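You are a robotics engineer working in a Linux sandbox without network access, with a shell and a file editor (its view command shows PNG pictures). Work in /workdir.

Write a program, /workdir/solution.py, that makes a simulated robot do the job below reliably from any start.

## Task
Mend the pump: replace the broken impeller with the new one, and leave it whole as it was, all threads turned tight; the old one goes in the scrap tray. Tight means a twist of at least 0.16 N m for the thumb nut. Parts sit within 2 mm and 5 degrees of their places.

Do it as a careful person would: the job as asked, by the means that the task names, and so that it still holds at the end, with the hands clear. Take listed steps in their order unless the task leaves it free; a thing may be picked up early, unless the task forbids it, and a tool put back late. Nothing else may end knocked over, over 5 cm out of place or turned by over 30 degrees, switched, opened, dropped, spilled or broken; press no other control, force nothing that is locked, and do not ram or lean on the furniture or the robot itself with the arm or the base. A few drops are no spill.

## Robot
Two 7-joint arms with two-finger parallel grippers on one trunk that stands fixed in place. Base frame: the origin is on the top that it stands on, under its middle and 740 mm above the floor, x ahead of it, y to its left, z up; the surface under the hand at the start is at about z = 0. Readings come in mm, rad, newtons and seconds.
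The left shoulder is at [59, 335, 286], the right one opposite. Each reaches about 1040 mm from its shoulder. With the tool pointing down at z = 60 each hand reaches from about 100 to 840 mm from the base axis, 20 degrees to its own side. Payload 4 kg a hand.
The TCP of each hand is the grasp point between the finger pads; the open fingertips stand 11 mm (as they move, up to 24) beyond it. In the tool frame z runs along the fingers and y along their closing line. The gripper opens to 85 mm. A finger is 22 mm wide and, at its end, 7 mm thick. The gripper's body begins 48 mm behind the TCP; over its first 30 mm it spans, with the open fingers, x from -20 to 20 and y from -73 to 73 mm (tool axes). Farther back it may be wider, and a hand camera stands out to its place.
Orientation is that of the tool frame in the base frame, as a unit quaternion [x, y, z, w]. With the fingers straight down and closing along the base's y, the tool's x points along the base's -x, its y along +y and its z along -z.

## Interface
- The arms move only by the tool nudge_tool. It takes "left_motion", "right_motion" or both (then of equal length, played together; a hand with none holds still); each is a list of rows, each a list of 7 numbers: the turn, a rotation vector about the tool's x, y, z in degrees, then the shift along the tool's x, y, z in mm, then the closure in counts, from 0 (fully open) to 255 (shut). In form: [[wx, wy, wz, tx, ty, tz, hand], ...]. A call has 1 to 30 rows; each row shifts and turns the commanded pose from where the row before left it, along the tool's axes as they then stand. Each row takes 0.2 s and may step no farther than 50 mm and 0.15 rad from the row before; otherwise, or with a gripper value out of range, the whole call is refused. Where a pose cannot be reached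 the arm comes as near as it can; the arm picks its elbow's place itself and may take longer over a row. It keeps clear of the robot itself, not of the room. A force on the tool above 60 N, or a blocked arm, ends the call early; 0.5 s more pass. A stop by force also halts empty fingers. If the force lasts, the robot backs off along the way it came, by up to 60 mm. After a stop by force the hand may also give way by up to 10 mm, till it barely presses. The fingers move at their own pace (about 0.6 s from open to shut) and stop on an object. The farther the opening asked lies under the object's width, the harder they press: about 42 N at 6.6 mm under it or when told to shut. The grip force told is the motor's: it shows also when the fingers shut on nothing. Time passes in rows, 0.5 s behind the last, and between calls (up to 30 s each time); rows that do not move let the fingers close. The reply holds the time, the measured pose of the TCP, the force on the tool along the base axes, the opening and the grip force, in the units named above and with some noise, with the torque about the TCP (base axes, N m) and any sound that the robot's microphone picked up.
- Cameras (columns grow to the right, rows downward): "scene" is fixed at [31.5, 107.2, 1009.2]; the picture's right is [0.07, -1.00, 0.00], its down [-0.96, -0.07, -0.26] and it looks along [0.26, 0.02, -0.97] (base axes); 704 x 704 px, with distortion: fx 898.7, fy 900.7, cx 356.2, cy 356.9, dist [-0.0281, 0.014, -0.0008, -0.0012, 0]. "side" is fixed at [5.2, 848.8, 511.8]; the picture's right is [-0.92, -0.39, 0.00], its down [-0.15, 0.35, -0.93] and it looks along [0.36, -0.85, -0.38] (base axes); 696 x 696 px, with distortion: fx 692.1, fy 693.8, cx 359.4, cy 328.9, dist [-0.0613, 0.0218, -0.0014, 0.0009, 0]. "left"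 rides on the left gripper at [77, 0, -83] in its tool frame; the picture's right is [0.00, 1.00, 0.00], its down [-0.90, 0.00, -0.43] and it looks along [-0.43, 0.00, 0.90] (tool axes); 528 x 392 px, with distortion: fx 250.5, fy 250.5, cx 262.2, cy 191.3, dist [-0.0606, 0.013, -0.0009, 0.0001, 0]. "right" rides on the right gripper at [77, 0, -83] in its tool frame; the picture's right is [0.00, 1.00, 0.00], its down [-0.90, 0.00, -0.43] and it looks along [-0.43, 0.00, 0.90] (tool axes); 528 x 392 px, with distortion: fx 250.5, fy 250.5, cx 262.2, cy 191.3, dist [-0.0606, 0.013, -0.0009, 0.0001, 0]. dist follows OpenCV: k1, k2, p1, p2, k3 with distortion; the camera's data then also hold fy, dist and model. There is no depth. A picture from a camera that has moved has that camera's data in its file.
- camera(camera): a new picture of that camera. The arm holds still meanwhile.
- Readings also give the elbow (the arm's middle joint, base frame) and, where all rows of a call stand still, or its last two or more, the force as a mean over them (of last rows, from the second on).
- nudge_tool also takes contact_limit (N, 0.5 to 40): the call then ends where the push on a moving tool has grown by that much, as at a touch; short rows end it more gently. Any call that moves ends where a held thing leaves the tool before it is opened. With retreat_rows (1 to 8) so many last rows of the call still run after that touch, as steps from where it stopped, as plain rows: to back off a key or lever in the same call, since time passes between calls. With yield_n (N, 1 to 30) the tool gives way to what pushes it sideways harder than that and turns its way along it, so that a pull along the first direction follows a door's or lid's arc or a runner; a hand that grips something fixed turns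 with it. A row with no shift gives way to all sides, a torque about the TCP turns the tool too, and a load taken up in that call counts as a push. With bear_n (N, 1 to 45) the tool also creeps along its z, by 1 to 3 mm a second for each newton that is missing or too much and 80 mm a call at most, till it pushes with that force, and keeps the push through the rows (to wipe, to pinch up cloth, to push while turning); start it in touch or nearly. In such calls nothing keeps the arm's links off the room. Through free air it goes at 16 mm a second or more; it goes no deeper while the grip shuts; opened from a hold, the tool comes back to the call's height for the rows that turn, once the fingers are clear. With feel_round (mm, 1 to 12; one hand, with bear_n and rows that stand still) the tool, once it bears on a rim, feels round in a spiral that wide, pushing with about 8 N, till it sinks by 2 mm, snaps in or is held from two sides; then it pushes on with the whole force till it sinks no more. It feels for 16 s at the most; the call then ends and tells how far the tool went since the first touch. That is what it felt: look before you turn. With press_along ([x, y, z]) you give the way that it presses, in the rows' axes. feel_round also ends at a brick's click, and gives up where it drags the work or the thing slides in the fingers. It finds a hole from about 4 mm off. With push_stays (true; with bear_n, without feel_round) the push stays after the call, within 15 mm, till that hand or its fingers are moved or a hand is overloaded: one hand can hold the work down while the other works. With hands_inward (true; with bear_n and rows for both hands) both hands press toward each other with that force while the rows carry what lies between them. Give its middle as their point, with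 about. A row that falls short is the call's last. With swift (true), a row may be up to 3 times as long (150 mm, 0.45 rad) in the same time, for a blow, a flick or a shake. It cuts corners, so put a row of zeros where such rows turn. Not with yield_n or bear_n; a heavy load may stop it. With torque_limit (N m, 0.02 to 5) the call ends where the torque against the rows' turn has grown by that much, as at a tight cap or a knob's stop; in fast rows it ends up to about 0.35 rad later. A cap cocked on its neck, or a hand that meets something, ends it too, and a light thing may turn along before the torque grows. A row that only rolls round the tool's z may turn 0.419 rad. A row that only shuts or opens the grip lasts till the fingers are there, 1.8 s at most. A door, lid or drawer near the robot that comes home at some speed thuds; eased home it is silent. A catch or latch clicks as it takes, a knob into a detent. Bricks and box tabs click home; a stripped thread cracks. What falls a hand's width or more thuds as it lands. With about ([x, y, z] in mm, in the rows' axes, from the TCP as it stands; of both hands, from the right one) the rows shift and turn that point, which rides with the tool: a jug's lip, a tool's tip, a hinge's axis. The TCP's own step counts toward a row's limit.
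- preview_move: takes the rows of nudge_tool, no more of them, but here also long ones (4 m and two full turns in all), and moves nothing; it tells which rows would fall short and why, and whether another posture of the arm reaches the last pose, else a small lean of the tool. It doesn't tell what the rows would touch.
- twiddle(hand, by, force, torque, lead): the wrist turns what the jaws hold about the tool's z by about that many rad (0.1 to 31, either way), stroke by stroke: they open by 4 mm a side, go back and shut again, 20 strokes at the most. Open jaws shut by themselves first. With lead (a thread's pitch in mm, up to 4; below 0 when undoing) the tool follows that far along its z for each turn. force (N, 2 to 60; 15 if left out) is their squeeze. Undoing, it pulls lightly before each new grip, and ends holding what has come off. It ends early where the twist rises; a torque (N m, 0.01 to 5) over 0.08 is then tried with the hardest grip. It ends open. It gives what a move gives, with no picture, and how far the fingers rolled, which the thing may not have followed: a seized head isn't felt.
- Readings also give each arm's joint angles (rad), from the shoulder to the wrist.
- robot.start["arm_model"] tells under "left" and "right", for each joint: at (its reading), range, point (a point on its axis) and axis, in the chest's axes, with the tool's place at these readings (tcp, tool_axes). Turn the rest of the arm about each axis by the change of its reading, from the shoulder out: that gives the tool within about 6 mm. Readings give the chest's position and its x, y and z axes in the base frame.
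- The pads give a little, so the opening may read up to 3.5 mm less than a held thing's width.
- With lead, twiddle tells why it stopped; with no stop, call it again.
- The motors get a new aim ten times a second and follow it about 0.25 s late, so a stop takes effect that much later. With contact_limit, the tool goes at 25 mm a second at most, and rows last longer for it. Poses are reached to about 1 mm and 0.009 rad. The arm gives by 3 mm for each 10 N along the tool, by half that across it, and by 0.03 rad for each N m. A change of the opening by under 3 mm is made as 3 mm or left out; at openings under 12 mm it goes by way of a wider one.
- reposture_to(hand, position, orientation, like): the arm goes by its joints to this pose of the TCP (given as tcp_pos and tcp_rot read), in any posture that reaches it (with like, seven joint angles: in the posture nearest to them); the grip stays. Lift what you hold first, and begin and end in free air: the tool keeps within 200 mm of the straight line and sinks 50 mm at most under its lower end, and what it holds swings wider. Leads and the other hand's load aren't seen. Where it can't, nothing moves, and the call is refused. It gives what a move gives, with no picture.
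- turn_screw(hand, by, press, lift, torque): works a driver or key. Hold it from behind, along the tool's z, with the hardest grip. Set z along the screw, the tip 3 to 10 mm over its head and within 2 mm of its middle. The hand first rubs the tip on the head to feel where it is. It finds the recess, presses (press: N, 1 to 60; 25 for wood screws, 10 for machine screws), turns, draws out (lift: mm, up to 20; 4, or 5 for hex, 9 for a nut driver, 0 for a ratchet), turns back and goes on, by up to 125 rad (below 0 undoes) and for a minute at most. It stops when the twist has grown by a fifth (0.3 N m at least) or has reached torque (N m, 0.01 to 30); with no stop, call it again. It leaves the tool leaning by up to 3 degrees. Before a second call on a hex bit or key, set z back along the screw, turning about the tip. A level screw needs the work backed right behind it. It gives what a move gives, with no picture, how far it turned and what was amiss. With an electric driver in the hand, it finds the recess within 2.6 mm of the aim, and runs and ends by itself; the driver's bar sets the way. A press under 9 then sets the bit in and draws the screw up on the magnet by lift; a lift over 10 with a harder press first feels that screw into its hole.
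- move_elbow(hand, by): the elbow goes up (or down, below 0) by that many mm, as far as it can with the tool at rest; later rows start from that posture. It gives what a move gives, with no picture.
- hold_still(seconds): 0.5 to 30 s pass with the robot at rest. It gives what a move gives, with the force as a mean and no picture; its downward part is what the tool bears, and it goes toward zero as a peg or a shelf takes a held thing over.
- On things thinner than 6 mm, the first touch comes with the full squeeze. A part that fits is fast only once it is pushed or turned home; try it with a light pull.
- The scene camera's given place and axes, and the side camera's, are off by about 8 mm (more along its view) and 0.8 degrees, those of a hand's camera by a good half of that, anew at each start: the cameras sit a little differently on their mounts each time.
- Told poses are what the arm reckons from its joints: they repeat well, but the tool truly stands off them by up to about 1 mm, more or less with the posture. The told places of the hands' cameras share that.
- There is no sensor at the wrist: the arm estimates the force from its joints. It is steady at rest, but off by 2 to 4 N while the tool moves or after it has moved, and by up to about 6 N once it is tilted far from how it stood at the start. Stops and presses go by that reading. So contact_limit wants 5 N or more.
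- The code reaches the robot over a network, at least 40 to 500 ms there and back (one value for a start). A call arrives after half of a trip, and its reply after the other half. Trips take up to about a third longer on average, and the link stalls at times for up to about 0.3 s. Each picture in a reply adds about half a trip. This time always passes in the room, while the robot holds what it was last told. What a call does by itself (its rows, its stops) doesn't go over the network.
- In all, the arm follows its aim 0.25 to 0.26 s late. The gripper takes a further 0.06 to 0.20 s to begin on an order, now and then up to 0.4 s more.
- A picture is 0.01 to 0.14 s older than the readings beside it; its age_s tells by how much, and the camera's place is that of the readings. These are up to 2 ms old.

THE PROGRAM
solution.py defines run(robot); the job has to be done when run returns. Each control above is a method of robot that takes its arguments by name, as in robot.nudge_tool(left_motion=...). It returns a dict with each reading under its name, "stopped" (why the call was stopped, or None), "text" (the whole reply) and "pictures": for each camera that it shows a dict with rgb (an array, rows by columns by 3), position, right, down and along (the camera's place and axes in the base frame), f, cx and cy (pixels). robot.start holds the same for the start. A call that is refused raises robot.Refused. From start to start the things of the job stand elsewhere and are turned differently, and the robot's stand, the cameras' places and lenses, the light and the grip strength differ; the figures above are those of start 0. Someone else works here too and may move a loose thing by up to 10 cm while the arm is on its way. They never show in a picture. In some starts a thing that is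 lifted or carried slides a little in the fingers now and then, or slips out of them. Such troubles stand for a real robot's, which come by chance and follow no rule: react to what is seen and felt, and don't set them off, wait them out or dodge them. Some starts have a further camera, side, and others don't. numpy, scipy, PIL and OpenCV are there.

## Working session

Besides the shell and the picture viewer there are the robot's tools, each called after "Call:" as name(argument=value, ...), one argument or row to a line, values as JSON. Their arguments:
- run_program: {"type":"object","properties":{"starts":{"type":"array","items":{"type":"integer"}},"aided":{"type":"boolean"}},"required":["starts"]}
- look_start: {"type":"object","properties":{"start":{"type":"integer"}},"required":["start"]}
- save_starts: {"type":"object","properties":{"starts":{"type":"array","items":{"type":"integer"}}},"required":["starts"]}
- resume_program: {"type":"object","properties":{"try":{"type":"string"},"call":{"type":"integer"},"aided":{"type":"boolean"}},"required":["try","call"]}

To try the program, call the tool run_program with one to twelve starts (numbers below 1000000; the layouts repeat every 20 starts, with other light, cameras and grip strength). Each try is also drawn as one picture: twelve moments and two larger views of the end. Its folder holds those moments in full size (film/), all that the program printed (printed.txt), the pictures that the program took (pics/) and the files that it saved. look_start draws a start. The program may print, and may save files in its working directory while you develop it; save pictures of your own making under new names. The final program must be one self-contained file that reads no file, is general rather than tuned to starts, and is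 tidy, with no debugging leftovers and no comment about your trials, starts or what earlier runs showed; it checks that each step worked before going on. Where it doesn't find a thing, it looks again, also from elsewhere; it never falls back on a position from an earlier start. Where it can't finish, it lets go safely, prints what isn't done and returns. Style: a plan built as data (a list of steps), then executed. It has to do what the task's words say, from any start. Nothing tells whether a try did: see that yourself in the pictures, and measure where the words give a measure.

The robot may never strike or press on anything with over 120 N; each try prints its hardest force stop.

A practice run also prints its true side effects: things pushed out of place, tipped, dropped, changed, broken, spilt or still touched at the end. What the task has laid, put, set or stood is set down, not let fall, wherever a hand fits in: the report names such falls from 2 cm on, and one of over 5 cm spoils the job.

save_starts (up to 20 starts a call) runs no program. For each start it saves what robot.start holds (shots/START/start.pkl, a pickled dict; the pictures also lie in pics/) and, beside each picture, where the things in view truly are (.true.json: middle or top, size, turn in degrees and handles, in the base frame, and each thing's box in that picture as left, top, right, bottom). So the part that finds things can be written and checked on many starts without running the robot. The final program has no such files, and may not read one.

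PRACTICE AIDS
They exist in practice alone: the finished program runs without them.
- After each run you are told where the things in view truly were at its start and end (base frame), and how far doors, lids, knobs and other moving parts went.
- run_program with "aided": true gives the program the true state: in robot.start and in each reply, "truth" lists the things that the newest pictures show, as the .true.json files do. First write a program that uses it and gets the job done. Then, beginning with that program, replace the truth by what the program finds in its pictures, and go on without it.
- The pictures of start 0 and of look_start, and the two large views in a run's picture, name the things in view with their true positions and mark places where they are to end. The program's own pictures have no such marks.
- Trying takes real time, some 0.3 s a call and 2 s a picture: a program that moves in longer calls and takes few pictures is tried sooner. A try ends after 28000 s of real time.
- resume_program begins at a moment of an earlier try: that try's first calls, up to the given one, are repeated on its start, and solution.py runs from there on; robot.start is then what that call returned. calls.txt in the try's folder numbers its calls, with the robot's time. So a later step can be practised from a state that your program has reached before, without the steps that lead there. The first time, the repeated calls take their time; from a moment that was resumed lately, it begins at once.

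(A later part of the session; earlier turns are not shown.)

```bash
cd /workdir; cat src/c_view.py src/d_fit.py src/e_arm.py
```

```text
# ---------------------------------------------------------------- pictures

def mat_colour(rgb, hint=None):
    """The mat's colour in this picture: its commonest tint, near the hinted one if given."""
    pixels = rgb[::3, ::3].reshape(-1, 3)
    logs = np.log(pixels)
    tints = logs[:, [0, 2]] - logs[:, [1]]
    if hint is None:
        greenish = tints.sum(axis=1) < -0.1
        tint = np.median(tints[greenish], axis=0)
    else:
        tint = np.log(hint[[0, 2]] / hint[1])
    for radius in (0.07, 0.05, 0.04):
        near = (np.linalg.norm(tints - tint, axis=1) < radius) & (pixels[:, 1] > 55)
        if near.mean() < 0.03:
            return hint
        tint = tints[near].mean(axis=0)
    return np.median(pixels[near], axis=0)


class Lens:
    """How a camera differs from what is told of it: its place on its mount and its focal length."""

    def __init__(self):
        self.adjust(np.zeros(7))

    def adjust(self, errors):
        self.errors = np.array(errors)
        self.mount = Pose().nudged(errors[:3], errors[3:6])
        self.zoom = 1 + errors[6] / 100


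class View:
    """A picture with its camera, and its colours measured against the mat's."""

    def __init__(self, picture, lens, mat_hint=None, hiding=()):
        axes = np.array([picture['right'], picture['down'], picture['along']], float).T
        self.told = Pose(picture['position'], axes)
        self.lens = lens
        self.focal = np.array([picture['f'], picture.get('fy', picture['f'])], float)
        self.centre = np.array([picture['cx'], picture['cy']], float)
        self.dist = np.array(picture.get('dist', np.zeros(5)), float)
        rgb = cv2.GaussianBlur(np.asarray(picture['rgb'], np.float32), (0, 0), 0.7) + 4
        self.mat = mat_colour(rgb, mat_hint)
        self.rgb = rgb / self.mat.astype(np.float32)
        self.size = rgb.shape[:2]
        self.hidden = self.paint(hiding, grow=2)
        self.maps = {}

    @property
    def camera(self):
        return self.told * self.lens.mount

    def project(self, points):
        local = self.camera.inverse()(points)
        flat = np.clip(local[..., :2] / np.maximum(local[..., 2:], 1.0), -3, 3)
        k1, k2, p1, p2, k3 = self.dist
        x, y = flat[..., 0], flat[..., 1]
        r2 = np.minimum(x * x + y * y, 2.5)
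        gain = 1 + r2 * (k1 + r2 * (k2 + r2 * k3))
        bent = np.stack([x * gain + 2 * p1 * x * y + p2 * (r2 + 2 * x * x),
                         y * gain + 2 * p2 * x * y + p1 * (r2 + 2 * y * y)], axis=-1)
        return bent * self.focal * self.lens.zoom + self.centre

    def on_level(self, pixel, z):
        """Where a pixel's ray meets the level z."""
        bent = (np.reshape(pixel, (1, 1, 2)) - self.centre) / (self.focal * self.lens.zoom)
        flat = cv2.undistortPoints(bent, np.eye(3), self.dist).ravel()
        camera = self.camera
        ray = camera.axes @ [*flat, 1.0]
        return camera.pos + ray * (z - camera.pos[2]) / min(ray[2], -1e-3)

    def paint(self, solids, grow=0):
        """A mask of the pixels that these convex solids cover."""
        mask = np.zeros(self.size, np.uint8)
        for solid in solids:
            hull = cv2.convexHull(np.round(self.project(solid) * 16).astype(np.int32))
            cv2.fillConvexPoly(mask, hull, 1, shift=4)
        return cv2.dilate(mask, np.ones((2 * grow + 1,) * 2, np.uint8)) > 0

    def behind(self, solids):
        """The same view, less what these solids hide."""
        view = copy(self)
        view.hidden = self.hidden | self.paint(solids, grow=2)
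        return view

    def shows(self, pixels, margin=3):
        """Which of these pixels lie in the picture and clear of the fingers."""
        limits = np.array(self.size[::-1]) - 1
        inside = ((pixels >= margin) & (pixels <= limits - margin)).all(axis=-1)
        return inside & ~self.at(self.hidden, pixels)

    def at(self, image, pixels):
        nearest = np.clip(np.round(pixels).astype(int), 0, np.array(self.size[::-1]) - 1)
        return image[nearest[..., 1], nearest[..., 0]]

    def share(self, colour):
        """How much each pixel, from 0 to 1, is of this colour."""
        if colour not in self.maps:
            logs = np.log(self.rgb)
            if colour == 'mat':
                logs = cv2.GaussianBlur(logs, (0, 0), 1.2)
            red, blue = logs[..., 0] - logs[..., 1], logs[..., 2] - logs[..., 1]
            self.maps[colour] = COLOURS[colour](red, blue, logs.mean(axis=2)).astype(np.float32)
        return self.maps[colour]


# Colours by log(red / green), log(blue / green) and log(brightness), all relative to the mat.
COLOURS = {
    'wood': lambda r, b, v: (ramp(r, .14, .24) * ramp(r, .58, .48)
                             * ramp(b, -.08, -.16) * ramp(b, -.65, -.5)),
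    'tan': lambda r, b, v: ramp(r, .12, .22) * ramp(b, -.1, -.18) * ramp(b, -.58, -.42),
    'yellow': lambda r, b, v: ramp(b, -.3, -.55) * ramp(r, -.05, .05) * ramp(r, .7, .6),
    'blue': lambda r, b, v: ramp(b - r, .25, .55) * ramp(r, -.05, -.2) * ramp(b, .03, .12),
    'green': lambda r, b, v: ramp(-r - b, .2, .45) * ramp(r, -.05, -.15) * ramp(b, -.05, -.15),
    'red': lambda r, b, v: ramp(r, .4, .7) * ramp(b, -.4, -.25),
    'white': lambda r, b, v: (np.maximum(ramp(v, .15, .3), ramp(r + b, .05, .11) * ramp(v, -.35, -.15))
                              * ramp(np.hypot(r - .1, b - .03), .26, .18)),
    'mat': lambda r, b, v: (ramp(np.abs(r + b + .01), .085, .065) * ramp(np.abs(r - b - .05), .21, .17)
                            * ramp(v, -.7, -.55) * ramp(v, .6, .5)),
}


# ---------------------------------------------------------------- fitting shapes to pictures

def outline(shape, pose, view):
    """Visible points of the shape's outline and holes: (own points, outward normals, on a hole?)."""
    points, normals, on_hole = [], [], []
    solids = [pose(piece) for piece in shape.pieces]
    for index, piece in enumerate(shape.pieces):
        pixels = view.project(solids[index])
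        corners = cv2.convexHull(pixels.astype(np.float32), returnPoints=False).ravel()
        corners = np.r_[corners, corners[0]]
        run = np.r_[0, np.cumsum(np.linalg.norm(np.diff(pixels[corners], axis=0), axis=1))]
        marks = np.arange(0.7, min(run[-1], 4000), 2.0)
        own, ahead = (np.stack([np.interp(marks + step, run, piece[corners, axis]) for axis in range(3)], 1)
                      for step in (0, 0.2))
        here = view.project(pose(own))
        along = view.project(pose(ahead)) - here
        normal = along[:, ::-1] * [1, -1] / (np.linalg.norm(along, axis=1, keepdims=True) + 1e-9)
        normal *= np.sign(((here - pixels.mean(axis=0)) * normal).sum(axis=1, keepdims=True))
        others = view.paint(solids[:index] + solids[index + 1:] + [pose(cover) for cover in shape.covers])
        keep = ~view.at(others, here + 1.5 * normal) & ~view.at(others, here + 3 * normal)
        points.append(own[keep])
        normals.append(normal[keep])
        on_hole.append(np.zeros(keep.sum(), bool))
    for x, y, z, radius in shape.holes:
        own = circle(radius, z, (x, y), 18 if radius < 6 else 48)
        here = view.project(pose(own))
        along = np.roll(here, -1, axis=0) - np.roll(here, 1, axis=0)
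        normal = along[:, ::-1] * [1, -1] / (np.linalg.norm(along, axis=1, keepdims=True) + 1e-9)
        points.append(own)
        normals.append(normal * np.sign(((here.mean(axis=0) - here) * normal).sum(axis=1, keepdims=True)))
        on_hole.append(np.ones(len(own), bool))
    points, normals, on_hole = (np.concatenate(part) for part in (points, normals, on_hole))
    here = view.project(pose(points))
    keep = view.shows(here - 2 * normals) & view.shows(here + 2 * normals)
    return points[keep], normals[keep], on_hole[keep]


def find_edges(shape, pose, view, reach):
    """For each outline point, the edge of the shape's colour within reach pixels across it."""
    points, normals, on_hole = outline(shape, pose, view)
    if not len(points):
        return points, normals, normals, on_hole, on_hole
    here = view.project(pose(points))
    steps = np.arange(-reach - 2.5, reach + 2.6, 0.5)
    grid = (here[:, None] + steps[None, :, None] * normals[:, None]).astype(np.float32)
    rgb, share = (cv2.remap(image, grid[..., 0], grid[..., 1], cv2.INTER_LINEAR, None, cv2.BORDER_REPLICATE)
                  for image in (view.rgb, view.share(shape.colour)))
    slope = np.linalg.norm(rgb[:, 2:] - rgb[:, :-2], axis=2)[:, 3:-3]
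    light = rgb.sum(axis=2)
    leaves = share[:, :-8] - share[:, 8:]
    darkens = ramp(light[:, 1:-7] / light[:, 7:-1], 1.05, 1.5)
    score = np.sqrt(slope) * np.where(on_hole[:, None], darkens, leaves)
    peak = (slope[:, 1:-1] >= slope[:, :-2]) & (slope[:, 1:-1] > slope[:, 2:])
    offsets = steps[5:-5]
    score = score[:, 1:-1] * peak * np.exp(-0.5 * (offsets / (reach + 1.0)) ** 2)
    rows, best = np.arange(len(points)), score.argmax(axis=1)
    before, top, after = (slope[rows, best + shift] for shift in range(3))
    offset = offsets[best] + 0.25 * np.clip((after - before) / (2 * top - before - after + 1e-9), -1, 1)
    return points, normals, here + offset[:, None] * normals, on_hole, score[rows, best] > 0.06


@dataclass
class Fit:
    pose: Pose
    support: float      # share of the visible outline that lies on an edge
    count: int          # how many points do


def fit(shapes, pose, views, give, reaches=(5, 3, 2, 2), lens_give=(0,) * 7):
    """Fit shapes that share one pose to the views.

    give tells how far each of x, y, z and the turns about them may stray (0 holds it).
    With lens_give, the views' lens is adjusted as well.
    """
    lens = views[0].lens
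    give = np.r_[give, 0.3, 0.5, lens_give]
    free = give > 0
    values = np.r_[np.zeros(8), lens.errors]

    def apply(chosen):
        values[free] = chosen
        if free[8:].any():
            lens.adjust(values[8:])
        return pose.nudged(values[:3], values[3:6])

    def misses(chosen, matches):
        moved, result = apply(chosen), []
        for view, (points, normals, edges, on_hole, found) in matches:
            across = ((view.project(moved(points[found])) - edges[found]) * normals[found]).sum(axis=1)
            result.append(across + np.where(on_hole[found], values[7], values[6]))
        return np.concatenate(result)

    best = values[free]
    for reach in reaches:
        matches = [(view, find_edges(shape, apply(best), view, reach)) for view in views for shape in shapes]
        total = sum(len(match[0]) for _, match in matches)
        if total < 8:
            return Fit(apply(best), 0.0, 0)
        for _ in range(4):
            miss = misses(best, matches)
            slopes = np.stack([misses(best + step, matches) - miss for step in 0.01 * np.eye(len(best))], 1) / 0.01
            weight = 1 / (1 + (miss / (0.25 * reach)) ** 2)
            prior = 1 / give[free] ** 2
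            best = best - np.linalg.solve((slopes.T * weight) @ slopes + np.diag(prior),
                                          (slopes.T * weight) @ miss + prior * best)
    count = int((np.abs(misses(best, matches)) < 1.0).sum())
    return Fit(apply(best), count / total, count)


def match_outline(shape, pose, view, window, turns):
    """Slide the shape's silhouette over the picture, at each of the turns: (score, best pose)."""
    votes = np.where(view.hidden, 0, 2 * view.share(shape.colour) - 1).astype(np.float32)
    anchor = pose(shape.pieces[0].mean(axis=0))
    best = -1.0, pose
    for turn in turns:
        turned = pose.nudged(turn=(0, 0, turn))
        body = view.paint([turned(piece) for piece in shape.pieces])
        if body.sum() < 12:
            continue
        band = int(np.clip(np.sqrt(body.sum()) / 8, 2, 7))
        brush = cv2.getStructuringElement(cv2.MORPH_ELLIPSE, (2 * band + 1,) * 2)
        clear = ~view.paint([turned(cover) for cover in shape.covers])
        inner = body & (cv2.erode(body.astype(np.uint8), brush) == 0) & clear
        outer = ~body & (cv2.dilate(body.astype(np.uint8), brush) > 0) & clear
        stencil = (inner / max(inner.sum(), 1) - outer / max(outer.sum(), 1)).astype(np.float32) / 2
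        left, top, wide, high = cv2.boundingRect((inner | outer).astype(np.uint8))
        if not wide:
            continue
        area = np.pad(votes, window)[top:top + high + 2 * window, left:left + wide + 2 * window]
        scores = cv2.matchTemplate(area, stencil[top:top + high, left:left + wide], cv2.TM_CCORR)
        _, score, _, shift = cv2.minMaxLoc(scores)
        if score > best[0]:
            moved = view.on_level(view.project(anchor) + shift - window, anchor[2])
            best = score, turned.nudged(moved - anchor)
    return best


def vane_yaw(pose, view):
    """An impeller's yaw, from the bright top edges of its vanes."""
    yaws = np.arange(0, 360, 1.5)
    tops = np.stack([circle(radius, 14.8, count=len(yaws)) for radius in range(10, 22, 2)]) + pose.pos
    pixels = view.project(tops).astype(np.float32)
    light = cv2.remap(view.rgb, pixels[..., 0], pixels[..., 1], cv2.INTER_LINEAR).sum(axis=(0, 2))
    ridge = light - np.maximum(np.roll(light, 7), np.roll(light, -7))
    folded = ndimage.gaussian_filter1d(ridge.reshape(6, -1).sum(axis=0), 1.5, mode='wrap')
    return pose.yaw + wrap(yaws[folded.argmax()] - pose.yaw, 60)


UPRIGHT = (30, 30, 0, 0, 0, 0)


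def settle_on(shape, pose, view, window):
    """The shape, upright at the pose's height, within window pixels of that pose; or None."""
    turns = [0]
    if shape.period:
        turns = wrap(np.arange(0, shape.period, 6), shape.period)
    score, pose = match_outline(shape, pose, view, window, turns)
    if score < 0.3:
        return None
    if shape is IMPELLER:
        pose = fit([shape], pose, [view], UPRIGHT, (4, 2)).pose
        return fit([shape], Pose(pose.pos, yaw=vane_yaw(pose, view)), [view], UPRIGHT, (2, 2))
    return fit([shape], pose, [view], (*UPRIGHT[:5], 20 if shape.period else 0))


def search(shape, view, z, allowed):
    """All places in a view where the shape seems to stand at height z, best first."""
    piece = shape.pieces[0]
    middle = piece.mean(axis=0)[2] + z
    radius = np.linalg.norm(piece[:, :2], axis=1).max()
    scale = radius * view.focal[0] / (view.camera.pos[2] - middle)
    share = np.where(view.hidden, 0, view.share(shape.colour)).astype(np.float32)
    blob = cv2.GaussianBlur(share, (0, 0), 0.6 * scale) - cv2.GaussianBlur(share, (0, 0), 1.2 * scale)
    peaks = np.argwhere((blob == ndimage.maximum_filter(blob, int(scale) + 3)) & (blob > 0.04))
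    places = [view.on_level(peak[::-1].astype(float), middle) for peak in
              sorted(peaks, key=lambda peak: -blob[tuple(peak)])]
    fits = [settle_on(shape, Pose([*place[:2], z]), view, int(0.6 * scale) + 3)
            for place in [place for place in places if allowed(place[:2])][:8]]
    return sorted((found for found in fits if found), key=lambda found: -found.support)


# ---------------------------------------------------------------- the arm
# A stance is the TCP's x, y and z, the tool's yaw, and its lean about the fingers' closing line.

UP = np.array([0, 0, 1, 0, 0])
SHUT = 255
PITCH = 1.0


def attitude(yaw, lean):
    """The tool's axes. At yaw 0 the fingers close along y, and the camera is on the robot's side."""
    turn = Rotation.from_euler('ZY', np.stack([yaw, -lean], axis=-1), degrees=True)
    return turn.as_matrix() @ np.diag([-1.0, 1.0, -1.0])


def stance_of(tool):
    yaw, pitch, _ = Rotation.from_matrix(tool.axes @ attitude(0, 0).T).as_euler('ZYX', degrees=True)
    return np.r_[tool.pos, yaw, -pitch]


def tool_of(stance):
    return Pose(stance[:3], attitude(*stance[3:]))


def between(way, climb=15):
    """Stances along a way, one for each row."""
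    stances = []
    for start, end in zip(way, way[1:]):
        change = end - start
        count = max(np.linalg.norm(change[:2]) / 40, abs(change[2]) / climb, np.linalg.norm(change[3:]) / 8)
        stances.extend(np.linspace(start, end, int(count) + 2)[1:])
    return np.array(stances)


class Arm:
    def __init__(self, robot, side):
        self.robot, self.side, self.closure = robot, side, 0
        joints = robot.start['arm_model'][side]
        self.shoulder = np.add(robot.start['chest position'], joints['point'][1])
        self.read(robot.start)

    def read(self, reply):
        axes = Rotation.from_quat(reply[f'{self.side}_tcp_rot']).as_matrix()
        self.tool = Pose(reply[f'{self.side}_tcp_pos'], axes)
        self.stance = self.unwound(stance_of(self.tool))
        self.width = reply[f'{self.side}_grip_width']
        self.stopped = reply['stopped'] or ''
        self.text = reply['text']
        self.gripping = self.closure == SHUT and self.width > 8 and 'left the tool' not in self.stopped

    def heading(self, stances):
        return np.degrees(np.arctan2(stances[..., 1] - self.shoulder[1], stances[..., 0] - self.shoulder[0]))

    def unwound(self, stances):
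        """The same stances, each with its yaw counted within the wrist's range."""
        stances = np.array(stances, float)
        middle = self.heading(stances) - 150
        stances[..., 3] = middle + wrap(stances[..., 3] - middle)
        return stances

    def reaches(self, stances):
        wrists = stances[:, :3] - 310 * attitude(stances[:, 3], stances[:, 4])[..., 2]
        stretch = np.linalg.norm(wrists - self.shoulder, axis=1)
        roll = stances[:, 3] - self.heading(stances)
        return (stretch > 266) & (stretch < 715) & (roll > -300) & (roll < 0)

    def play(self, rows, **limits):
        for first in range(0, len(rows), 30):
            motion = [[float(value) for value in row] for row in rows[first:first + 30]]
            self.read(self.robot.nudge_tool(**{f'{self.side}_motion': motion}, **limits))
            if self.closure == SHUT and not self.gripping:
                raise Trouble('the fingers are empty')
            if self.stopped and not limits:
                raise Trouble(self.stopped)
            if self.stopped:
                return

    def move(self, *way, climb=15, **limits):
        tool, rows = self.tool, []
        for stance in between([self.stance, *way], climb):
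            step = tool.inverse() * tool_of(stance)
            shift = np.round(step.pos, 1)
            turn = np.round(Rotation.from_matrix(step.axes).as_rotvec(degrees=True), 1)
            rows.append([*turn, *shift, self.closure])
            tool = tool * Pose().nudged(shift, turn)
        self.play(rows, **limits)

    def settle(self, goal):
        """Go to a stance close by, as exactly as the arm can."""
        for _ in range(4):
            self.move(goal, climb=5)
            error = np.abs(self.stance - goal)
            if np.hypot(*error[:2]) < 0.35 and error[2] < 1 and error[3:].max() < 0.4:
                return
        if error.max() > 3:
            raise Trouble('the arm falls short')

    def lower(self, goal, push=6, climb=2):
        """Go down until there, or until something is felt twice; tells how far above the goal that is."""
        for _ in range(4):
            before = self.stance[2]
            self.move(goal, climb=climb, contact_limit=push)
            if not self.stopped or before - self.stance[2] < 1:
                break
        return self.stance[2] - goal[2]

    def open(self, opening):
        self.closure = round((85 - opening) * 3)
        self.play([[0] * 6 + [self.closure]])

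    def shut(self):
        self.closure = SHUT
        self.play([[0] * 6 + [SHUT]])

    def screw(self, angle, **limits):
        """Roll the shut fingers clockwise (below 0: back), following the thread."""
        count = int(abs(angle) / 8.3) + 1
        depths = np.round(np.linspace(0, PITCH * angle / 360, count + 1), 1)
        self.play([[0, 0, round(angle / count, 1), 0, 0, step, SHUT] for step in np.diff(depths)], **limits)

    def twiddle(self, angle, **options):
        self.closure = SHUT
        self.read(self.robot.twiddle(hand=self.side, by=float(np.radians(angle)),
                                     lead=float(PITCH * np.sign(angle)), **options))
        if 'still held' not in self.stopped:
            self.closure, self.gripping = round((85 - self.width) * 3), False
```

```bash
cd /workdir; cat src/f_room.py src/g_job.py
```

```text
# ---------------------------------------------------------------- room to move

CELL = 2.5
FLOOR = np.stack(np.meshgrid(np.arange(-100, 600, CELL), np.arange(-480, 420, CELL), [0.0], indexing='ij'),
                 axis=-1)[:, :, 0]
BACK = 445                  # what stands beyond this x is taken to be as tall as a leaflet
CLUTTER_TOP, LEAFLET_TOP = 45, 275
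ROBOT = [cylinder(55, 0, 60), cylinder(40, 0, 105, (45, 0)), cylinder(27, 0, 999),
         cylinder(50, 0, 999, (60, 330)), cylinder(50, 0, 999, (60, -330))]


def cell_of(points):
    cells = np.round((points[..., :2] - FLOOR[0, 0, :2]) / CELL).astype(int)
    return tuple(np.moveaxis(np.clip(cells, 0, np.array(FLOOR.shape[:2]) - 1), -1, 0))


def footprint(solid, grow=0):
    mask = np.zeros(FLOOR.shape[:2], np.uint8)
    cv2.fillConvexPoly(mask, cv2.convexHull(np.stack(cell_of(solid)[::-1], axis=1).astype(np.int32)), 1)
    return cv2.dilate(mask, cv2.getStructuringElement(cv2.MORPH_ELLIPSE, (2 * grow + 1,) * 2)) > 0


def bare_mat(view):
    """The cells of the floor that a view shows, from well above, as bare mat."""
    rays = FLOOR - view.camera.pos
    steep = np.hypot(rays[..., 0], rays[..., 1]) < -1.1 * rays[..., 2]
    pixels = view.project(FLOOR[steep])
    bare = np.zeros_like(steep)
    bare[steep] = view.shows(pixels) & view.at(ndimage.binary_opening(view.share('mat') > 0.5, iterations=3), pixels)
    return bare


def hand_balls(opening):
    """Balls (x, y, z, radius) that hold the hand, its camera and the wrist, in the tool frame."""
    tip, half = fingertip(opening), opening / 2
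    finger = [(5, half + 3, tip - 5, 6), (5, half + 6, tip - 18, 8), (3, half + 11, tip - 32, 12),
              (3, half + 17, tip - 48, 15), (0, 46 + half / 4, -62, 16), (6, 28, -70, 20)]
    fingers = np.concatenate([np.multiply(finger, (x, y, 1, 1)) for x in (1, -1) for y in (1, -1)])
    return np.r_[fingers, [(0, 0, -105, 42), (0, 0, -160, 46), (0, 0, -220, 50),
                           (84, 0, -93, 34), (50, 0, -180, 36)]]


class Room:
    """What stands on the table, as a map of heights."""

    def __init__(self, bare, solids):
        heights = np.where(bare, 0, np.where(FLOOR[..., 0] > BACK, LEAFLET_TOP, CLUTTER_TOP))
        for solid in ROBOT + solids:
            heights = np.maximum(heights, footprint(solid) * int(np.ceil(solid[:, 2].max())))
        self.levels = [(top, CELL * (ndimage.distance_transform_edt(heights < top) - 0.5))
                       for top in np.unique(heights[heights > 0])]

    def gap(self, centres, radii):
        """For each set of balls, how near it comes to anything."""
        cells = cell_of(centres)
        gaps = [np.hypot(np.maximum(distance[cells], 0), np.maximum(centres[..., 2] - top, 0))
                for top, distance in self.levels]
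        return (np.min(gaps, axis=0) - radii).min(axis=-1)

    def hand_gap(self, stances, opening):
        balls = hand_balls(opening)
        turned = np.einsum('sij,bj->sbi', attitude(stances[:, 3], stances[:, 4]), balls[:, :3])
        return self.gap(stances[:, None, :3] + turned, balls[:, 3])

    def shape_gap(self, shape, yaw, places):
        """The gap round a shape that stands at each of these places."""
        middles = np.array([piece.mean(axis=0) * (1, 1, 0) for piece in shape.pieces])
        radii = [np.linalg.norm((piece - middle)[:, :2], axis=1).max()
                 for piece, middle in zip(shape.pieces, middles)]
        return self.gap(places[:, None] + Pose(yaw=yaw)(middles), np.array(radii))


# ---------------------------------------------------------------- the parts

@dataclass(eq=False)
class Part:
    name: str
    shape: Shape
    seat: tuple         # its foot's place in the pump's frame
    mouth: float        # the height of its foot from which the pump guides it
    width: float        # where the fingers take it
    opening: float      # of the fingers round it
    grip: float         # the fingertips' height above its foot
    key: float = 15     # it fits again after this turn
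    jaws: tuple = tuple(range(0, 180, 15))   # directions across it in which the fingers may close
    push: float = 6     # newtons that seat it


NUTS = [Part(f'thumb nut {number}', NUT, (x, y, 113), 121, width=24, opening=33, grip=5)
        for number, (x, y, _) in enumerate(STUDS, 1)]
CLAMP_RING = Part('clamp ring', RING, (0, 0, 109), 127, width=41, opening=52, grip=4.8, key=360)
PUMP_HOUSING = Part('housing', HOUSING, (0, 0, 66), 105, width=33, opening=44, grip=45, key=360)
COIN_TRAP = Part('coin trap', TRAP, (0, 0, 66), 100, width=58, opening=68, grip=22, key=360, jaws=(30, 90, 150))
LOCK_CAP = Part('lock cap', CAP, (0, 0, 87), 96, width=16, opening=27, grip=2, push=18)
OLD_IMPELLER = Part('broken impeller', BROKEN_IMPELLER, (0, 0, 71), 96, width=46, opening=52, grip=5.5, jaws=(120,))
NEW_IMPELLER = Part('new impeller', IMPELLER, (0, 0, 71), 96, width=46, opening=52, grip=4.5, key=60,
                    jaws=(0, 60, 120))

THREAD_TURNS = 6.15         # from where a nut catches to where it bears on the ring
TIGHT = 0.3                 # N m
CARRY = 152                 # what travels at this height clears the pump
BOARD_TOP, TRAY_FLOOR = 22, 4
LOOKOUTS = [(400, -190, 320, 0, -20), (380, 110, 320, 0, -20), (270, -30, 320, 0, -20),
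            (270, -230, 320, -90, -20), (240, 150, 320, -90, -20), (200, -90, 320, -90, -20)]
SECOND_TRIES = [(0, 0), (0, 0), (1.2, 0), (-1.2, 0), (0, 1.2), (0, -1.2), (2.2, 0), (-2.2, 0)]


def apart(first, second):
    """How much two poses differ, in mm or degrees."""
    return max(np.linalg.norm(first.xy - second.xy), abs(wrap(first.yaw - second.yaw)))


def upright(pose, z):
    return Pose([*pose.xy, z], yaw=pose.yaw)


def in_reach(xy):
    return 60 < xy[0] < 480 and -380 < xy[1] < 320


class Eyes:
    """Looking and getting about: knows where things are, and keeps the hand clear of them."""

    def __init__(self, robot):
        self.robot = robot
        self.arm = Arm(robot, 'right')
        self.lens, self.mat = Lens(), None
        self.bare = np.zeros(FLOOR.shape[:2], bool)
        self.pump = self.tray = None
        self.loose = {}                                         # part: its pose, if off the pump
        self.turns = {nut: THREAD_TURNS for nut in NUTS}        # how far each nut is screwed on
        self.held, self.hold = None, None                       # a part, and its pose in the tool frame

    # ------------------------------------------------------------ what is where

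    def seat_of(self, part, z=None):
        if z is None:
            z = part.seat[2] + PITCH * (THREAD_TURNS - self.turns.get(part, THREAD_TURNS))
        return self.pump * Pose([*part.seat[:2], z])

    def pose_of(self, part):
        if part is self.held:
            return self.arm.tool * self.hold
        return self.loose.get(part) or self.seat_of(part)

    def ground(self, xy):
        """The height of what a thing that lies here rests on."""
        for pose, shape, z in ((self.pump, BOARD, BOARD_TOP), (self.tray, TRAY, TRAY_FLOOR)):
            if pose and (np.abs(pose.inverse()([*xy, 0])[:2]) < shape.pieces[0].max(axis=0)[:2]).all():
                return z
        return 0

    def room(self, less=(), more=()):
        things = [(self.pump, BOARD), (self.tray, TRAY)]
        things += [(pose, part.shape) for part, pose in self.loose.items() if part is not self.held]
        solids = [solid for pose, shape in things if pose and pose not in less for solid in shape.solids(pose)]
        return Room(self.bare, solids + list(more))

    def claim(self, shape, pose):
        """Take the ground under a known thing off the map of unknown clutter."""
        for piece in shape.pieces:
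            self.bare |= footprint(pose(piece), grow=3)

    # ------------------------------------------------------------ getting about

    def travel(self, goal):
        """Go up, across and down to a stance, by way of the middle if the hand can't turn on the way."""
        arm, room = self.arm, self.room()
        here, goal = arm.stance, arm.unwound(goal)
        below = here[2] - self.pose_of(self.held).pos[2] if self.held else 25
        up, over = (stance + UP * max(0, CARRY + below - stance[2]) for stance in (here, goal))
        middle = [290, np.clip((here[1] + goal[1]) / 2, -200, 100), max(up[2], over[2])]
        ways = [up, over], [up, np.r_[middle, here[3:]], np.r_[middle, goal[3:]], over]
        way = max(ways, key=lambda way: min(room.hand_gap(between(way)[:-1 or None], arm.width).min(initial=3), 3))
        arm.move(*way, goal)
        if np.abs(arm.stance - goal).max() > 4:
            arm.settle(goal)

    def rate(self, stances, opening, room):
        """How good each stance is; -inf where it is out of reach or the hand has no room."""
        gap = room.hand_gap(stances, opening)
        roll = np.abs(stances[:, 3] - self.arm.heading(stances) + 140)
        merit = np.minimum(gap, 18) - roll / 30 - 2 * np.abs(stances[:, 4])
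        return np.where(self.arm.reaches(stances) & (gap > 2), merit, -np.inf)

    def look(self):
        arm = self.arm
        picture = self.robot.camera(camera=arm.side)['pictures'][arm.side]
        view = View(picture, self.lens, self.mat, [arm.tool(solid) for solid in finger_solids(arm.width)])
        if self.pump:
            self.bare |= bare_mat(view)
        return view

    def look_down(self, xy, z=225, yaw=-90):
        """A view from over a place, or from as near to that as the hand has room."""
        wish = np.array([*xy, z, yaw, 0])
        changes = [(0, 0, rise, turn, 0) for rise in (0, 40, 80) for turn in range(-180, 180, 30)]
        stances = self.arm.unwound(wish + sorted(changes, key=lambda change: change[2] + abs(change[3])))
        fine = self.arm.reaches(stances) & (self.room().hand_gap(stances, self.arm.width) > 15)
        self.travel(stances[fine][0] if fine.any() else LOOKOUTS[2])
        return self.look()

    def looks_around(self, xy):
        """Views from ever farther from a place."""
        yield self.look_down(xy, 225, self.arm.stance[3])
        yield self.look_down(xy, 260, self.arm.stance[3] + 120)
        for stance in sorted(LOOKOUTS, key=lambda stance: np.linalg.norm(stance[:2] - xy)):
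            self.travel(stance)
            yield self.look()

    def past_hand(self, view):
        return view.behind(self.held.shape.solids(self.pose_of(self.held))) if self.held else view

    # ------------------------------------------------------------ finding things

    def survey(self):
        """Find the pump, measure the camera against it, and then find the tray and the new impeller."""
        self.pump, views, boards = None, [], []
        for stance in LOOKOUTS:
            self.travel(stance)
            views.append(self.look())
            self.mat = np.median([view.mat for view in views], axis=0)
            self.bare |= bare_mat(views[-1])
            boards += [fit([BOARD], found.pose, views[-1:], (30, 30, 15, 1, 1, 10))
                       for found in search(BOARD, views[-1], 0, in_reach)[:2]]
            if len(views) >= 3 and any(found.support > 0.6 and found.count > 100 for found in boards):
                break
        else:
            raise Trouble('the pump is not to be seen')
        pump = upright(max(boards, key=lambda found: found.count * found.support).pose, 0)
        views = self.calibrate(pump, views)
        self.bare = np.any([bare_mat(view) for view in views], axis=0)
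        self.claim(BOARD, self.pump)
        self.tray = self.seek('the tray', TRAY, self.pump.xy, views)
        self.loose[NEW_IMPELLER] = self.seek('the new impeller', IMPELLER, self.pump.xy, views)

    def calibrate(self, pump, far):
        near = [self.look_down(pump.xy + (0, aside), z, yaw)
                for aside, z, yaw in ((40, 220, -10), (-40, 250, -70), (40, 235, -130), (-30, 220, -190))]
        give, lens_give = (30, 30, 0, 0, 0, 10), (5, 5, 10, 0.5, 0.5, 0.5, 0.6)
        pump = match_outline(BOARD, pump, near[0], 40, range(-6, 7, 3))[1]
        pump = fit([BOARD], pump, near, give, (16, 10, 6), lens_give).pose
        pump = max((pump, pump.nudged(turn=(0, 0, 180))),
                   key=lambda pose: sum(match_outline(THREE_NUTS, pose, view, 12, [0])[0] for view in near))
        pump = fit([BOARD, THREE_NUTS], pump, near, give, (12, 8, 5, 3), lens_give).pose
        pump = fit([BOARD, THREE_NUTS], pump, near + far, give, (6, 4, 3, 2, 2), lens_give).pose
        if min(fit([BOARD, THREE_NUTS], pump, [view], (0.5,) * 3 + (0,) * 3, (2,)).support for view in near) < 0.6:
            self.lens.adjust(np.zeros(7))
            raise Trouble('the views of the pump do not agree')
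        self.pump = pump
        return far + near

    def seek(self, name, shape, near, views=(), taken=()):
        """Search for a thing in these views and then in new ones, starting near a place."""
        def candidates(view):
            for z in (0,) if shape in (BOARD, TRAY) else (0, BOARD_TOP, TRAY_FLOOR):
                def allowed(xy):
                    return (in_reach(xy) and (shape in (BOARD, TRAY) or self.ground(xy) == z)
                            and all(np.linalg.norm(xy - other) > 15 for other in taken))
                yield from (found for found in search(shape, view, z, allowed)
                            if found.support > 0.6 and allowed(found.pose.xy))

        for batch in chain([views], ([self.past_hand(view)] for view in self.looks_around(near))):
            found = [found for view in batch for found in candidates(view)]
            if found:
                pose = max(found, key=lambda found: found.count * found.support ** 2).pose
                self.claim(shape, pose)
                return pose
        raise Trouble(f'{name} is not to be seen')

    def sight_pump(self, view):
        """Measure the pump in this view, or else find it again. Tells whether it was where expected."""
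        found = fit([BOARD], upright(self.pump, 0), [self.past_hand(view)], (2, 2, 0.4, 0, 0, 1.5), (6, 3, 2, 2))
        if found.support > 0.6 and found.count > 60:
            self.pump = upright(found.pose, 0)
            return True
        pump = self.seek('the pump', BOARD, self.pump.xy, [self.past_hand(view)])
        self.pump = Pose(pump.pos, yaw=self.pump.yaw + wrap(pump.yaw - self.pump.yaw, 180))
        return False

    def sight(self, part, view):
        """Measure a part in this view, or else find it again. Tells whether it was where expected."""
        if part not in self.loose:
            return self.sight_pump(view)
        before = self.loose[part]
        found = settle_on(part.shape, before, view, 14)
        if found and found.support > 0.55:
            self.loose[part] = found.pose
            return True
        others = [pose.xy for other, pose in self.loose.items() if other is not part]
        pose = self.seek(f'the {part.name}', part.shape, before.xy, [view], others)
        period = part.shape.period
        self.loose[part] = Pose(pose.pos, yaw=before.yaw + (period and wrap(pose.yaw - before.yaw, period)))
        return False

    def sight_tray(self, view):
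        view = self.past_hand(view)
        found = settle_on(TRAY, self.tray, view, 10)
        there = found and found.support > 0.5 and found.count > 40
        self.tray = found.pose if there else self.seek('the tray', TRAY, self.tray.xy, [view])
        return there

    def seated(self, part, view):
        """Whether the view shows the part in its place on the pump."""
        if not self.sight_pump(view):
            return False
        seat = self.seat_of(part)
        found = fit([part.shape], seat, [view], (0.3, 0.3, 2, 0, 0, 0), (4, 2, 2))
        return found.support > 0.35 and np.linalg.norm(found.pose.pos - seat.pos) < 2.5
```

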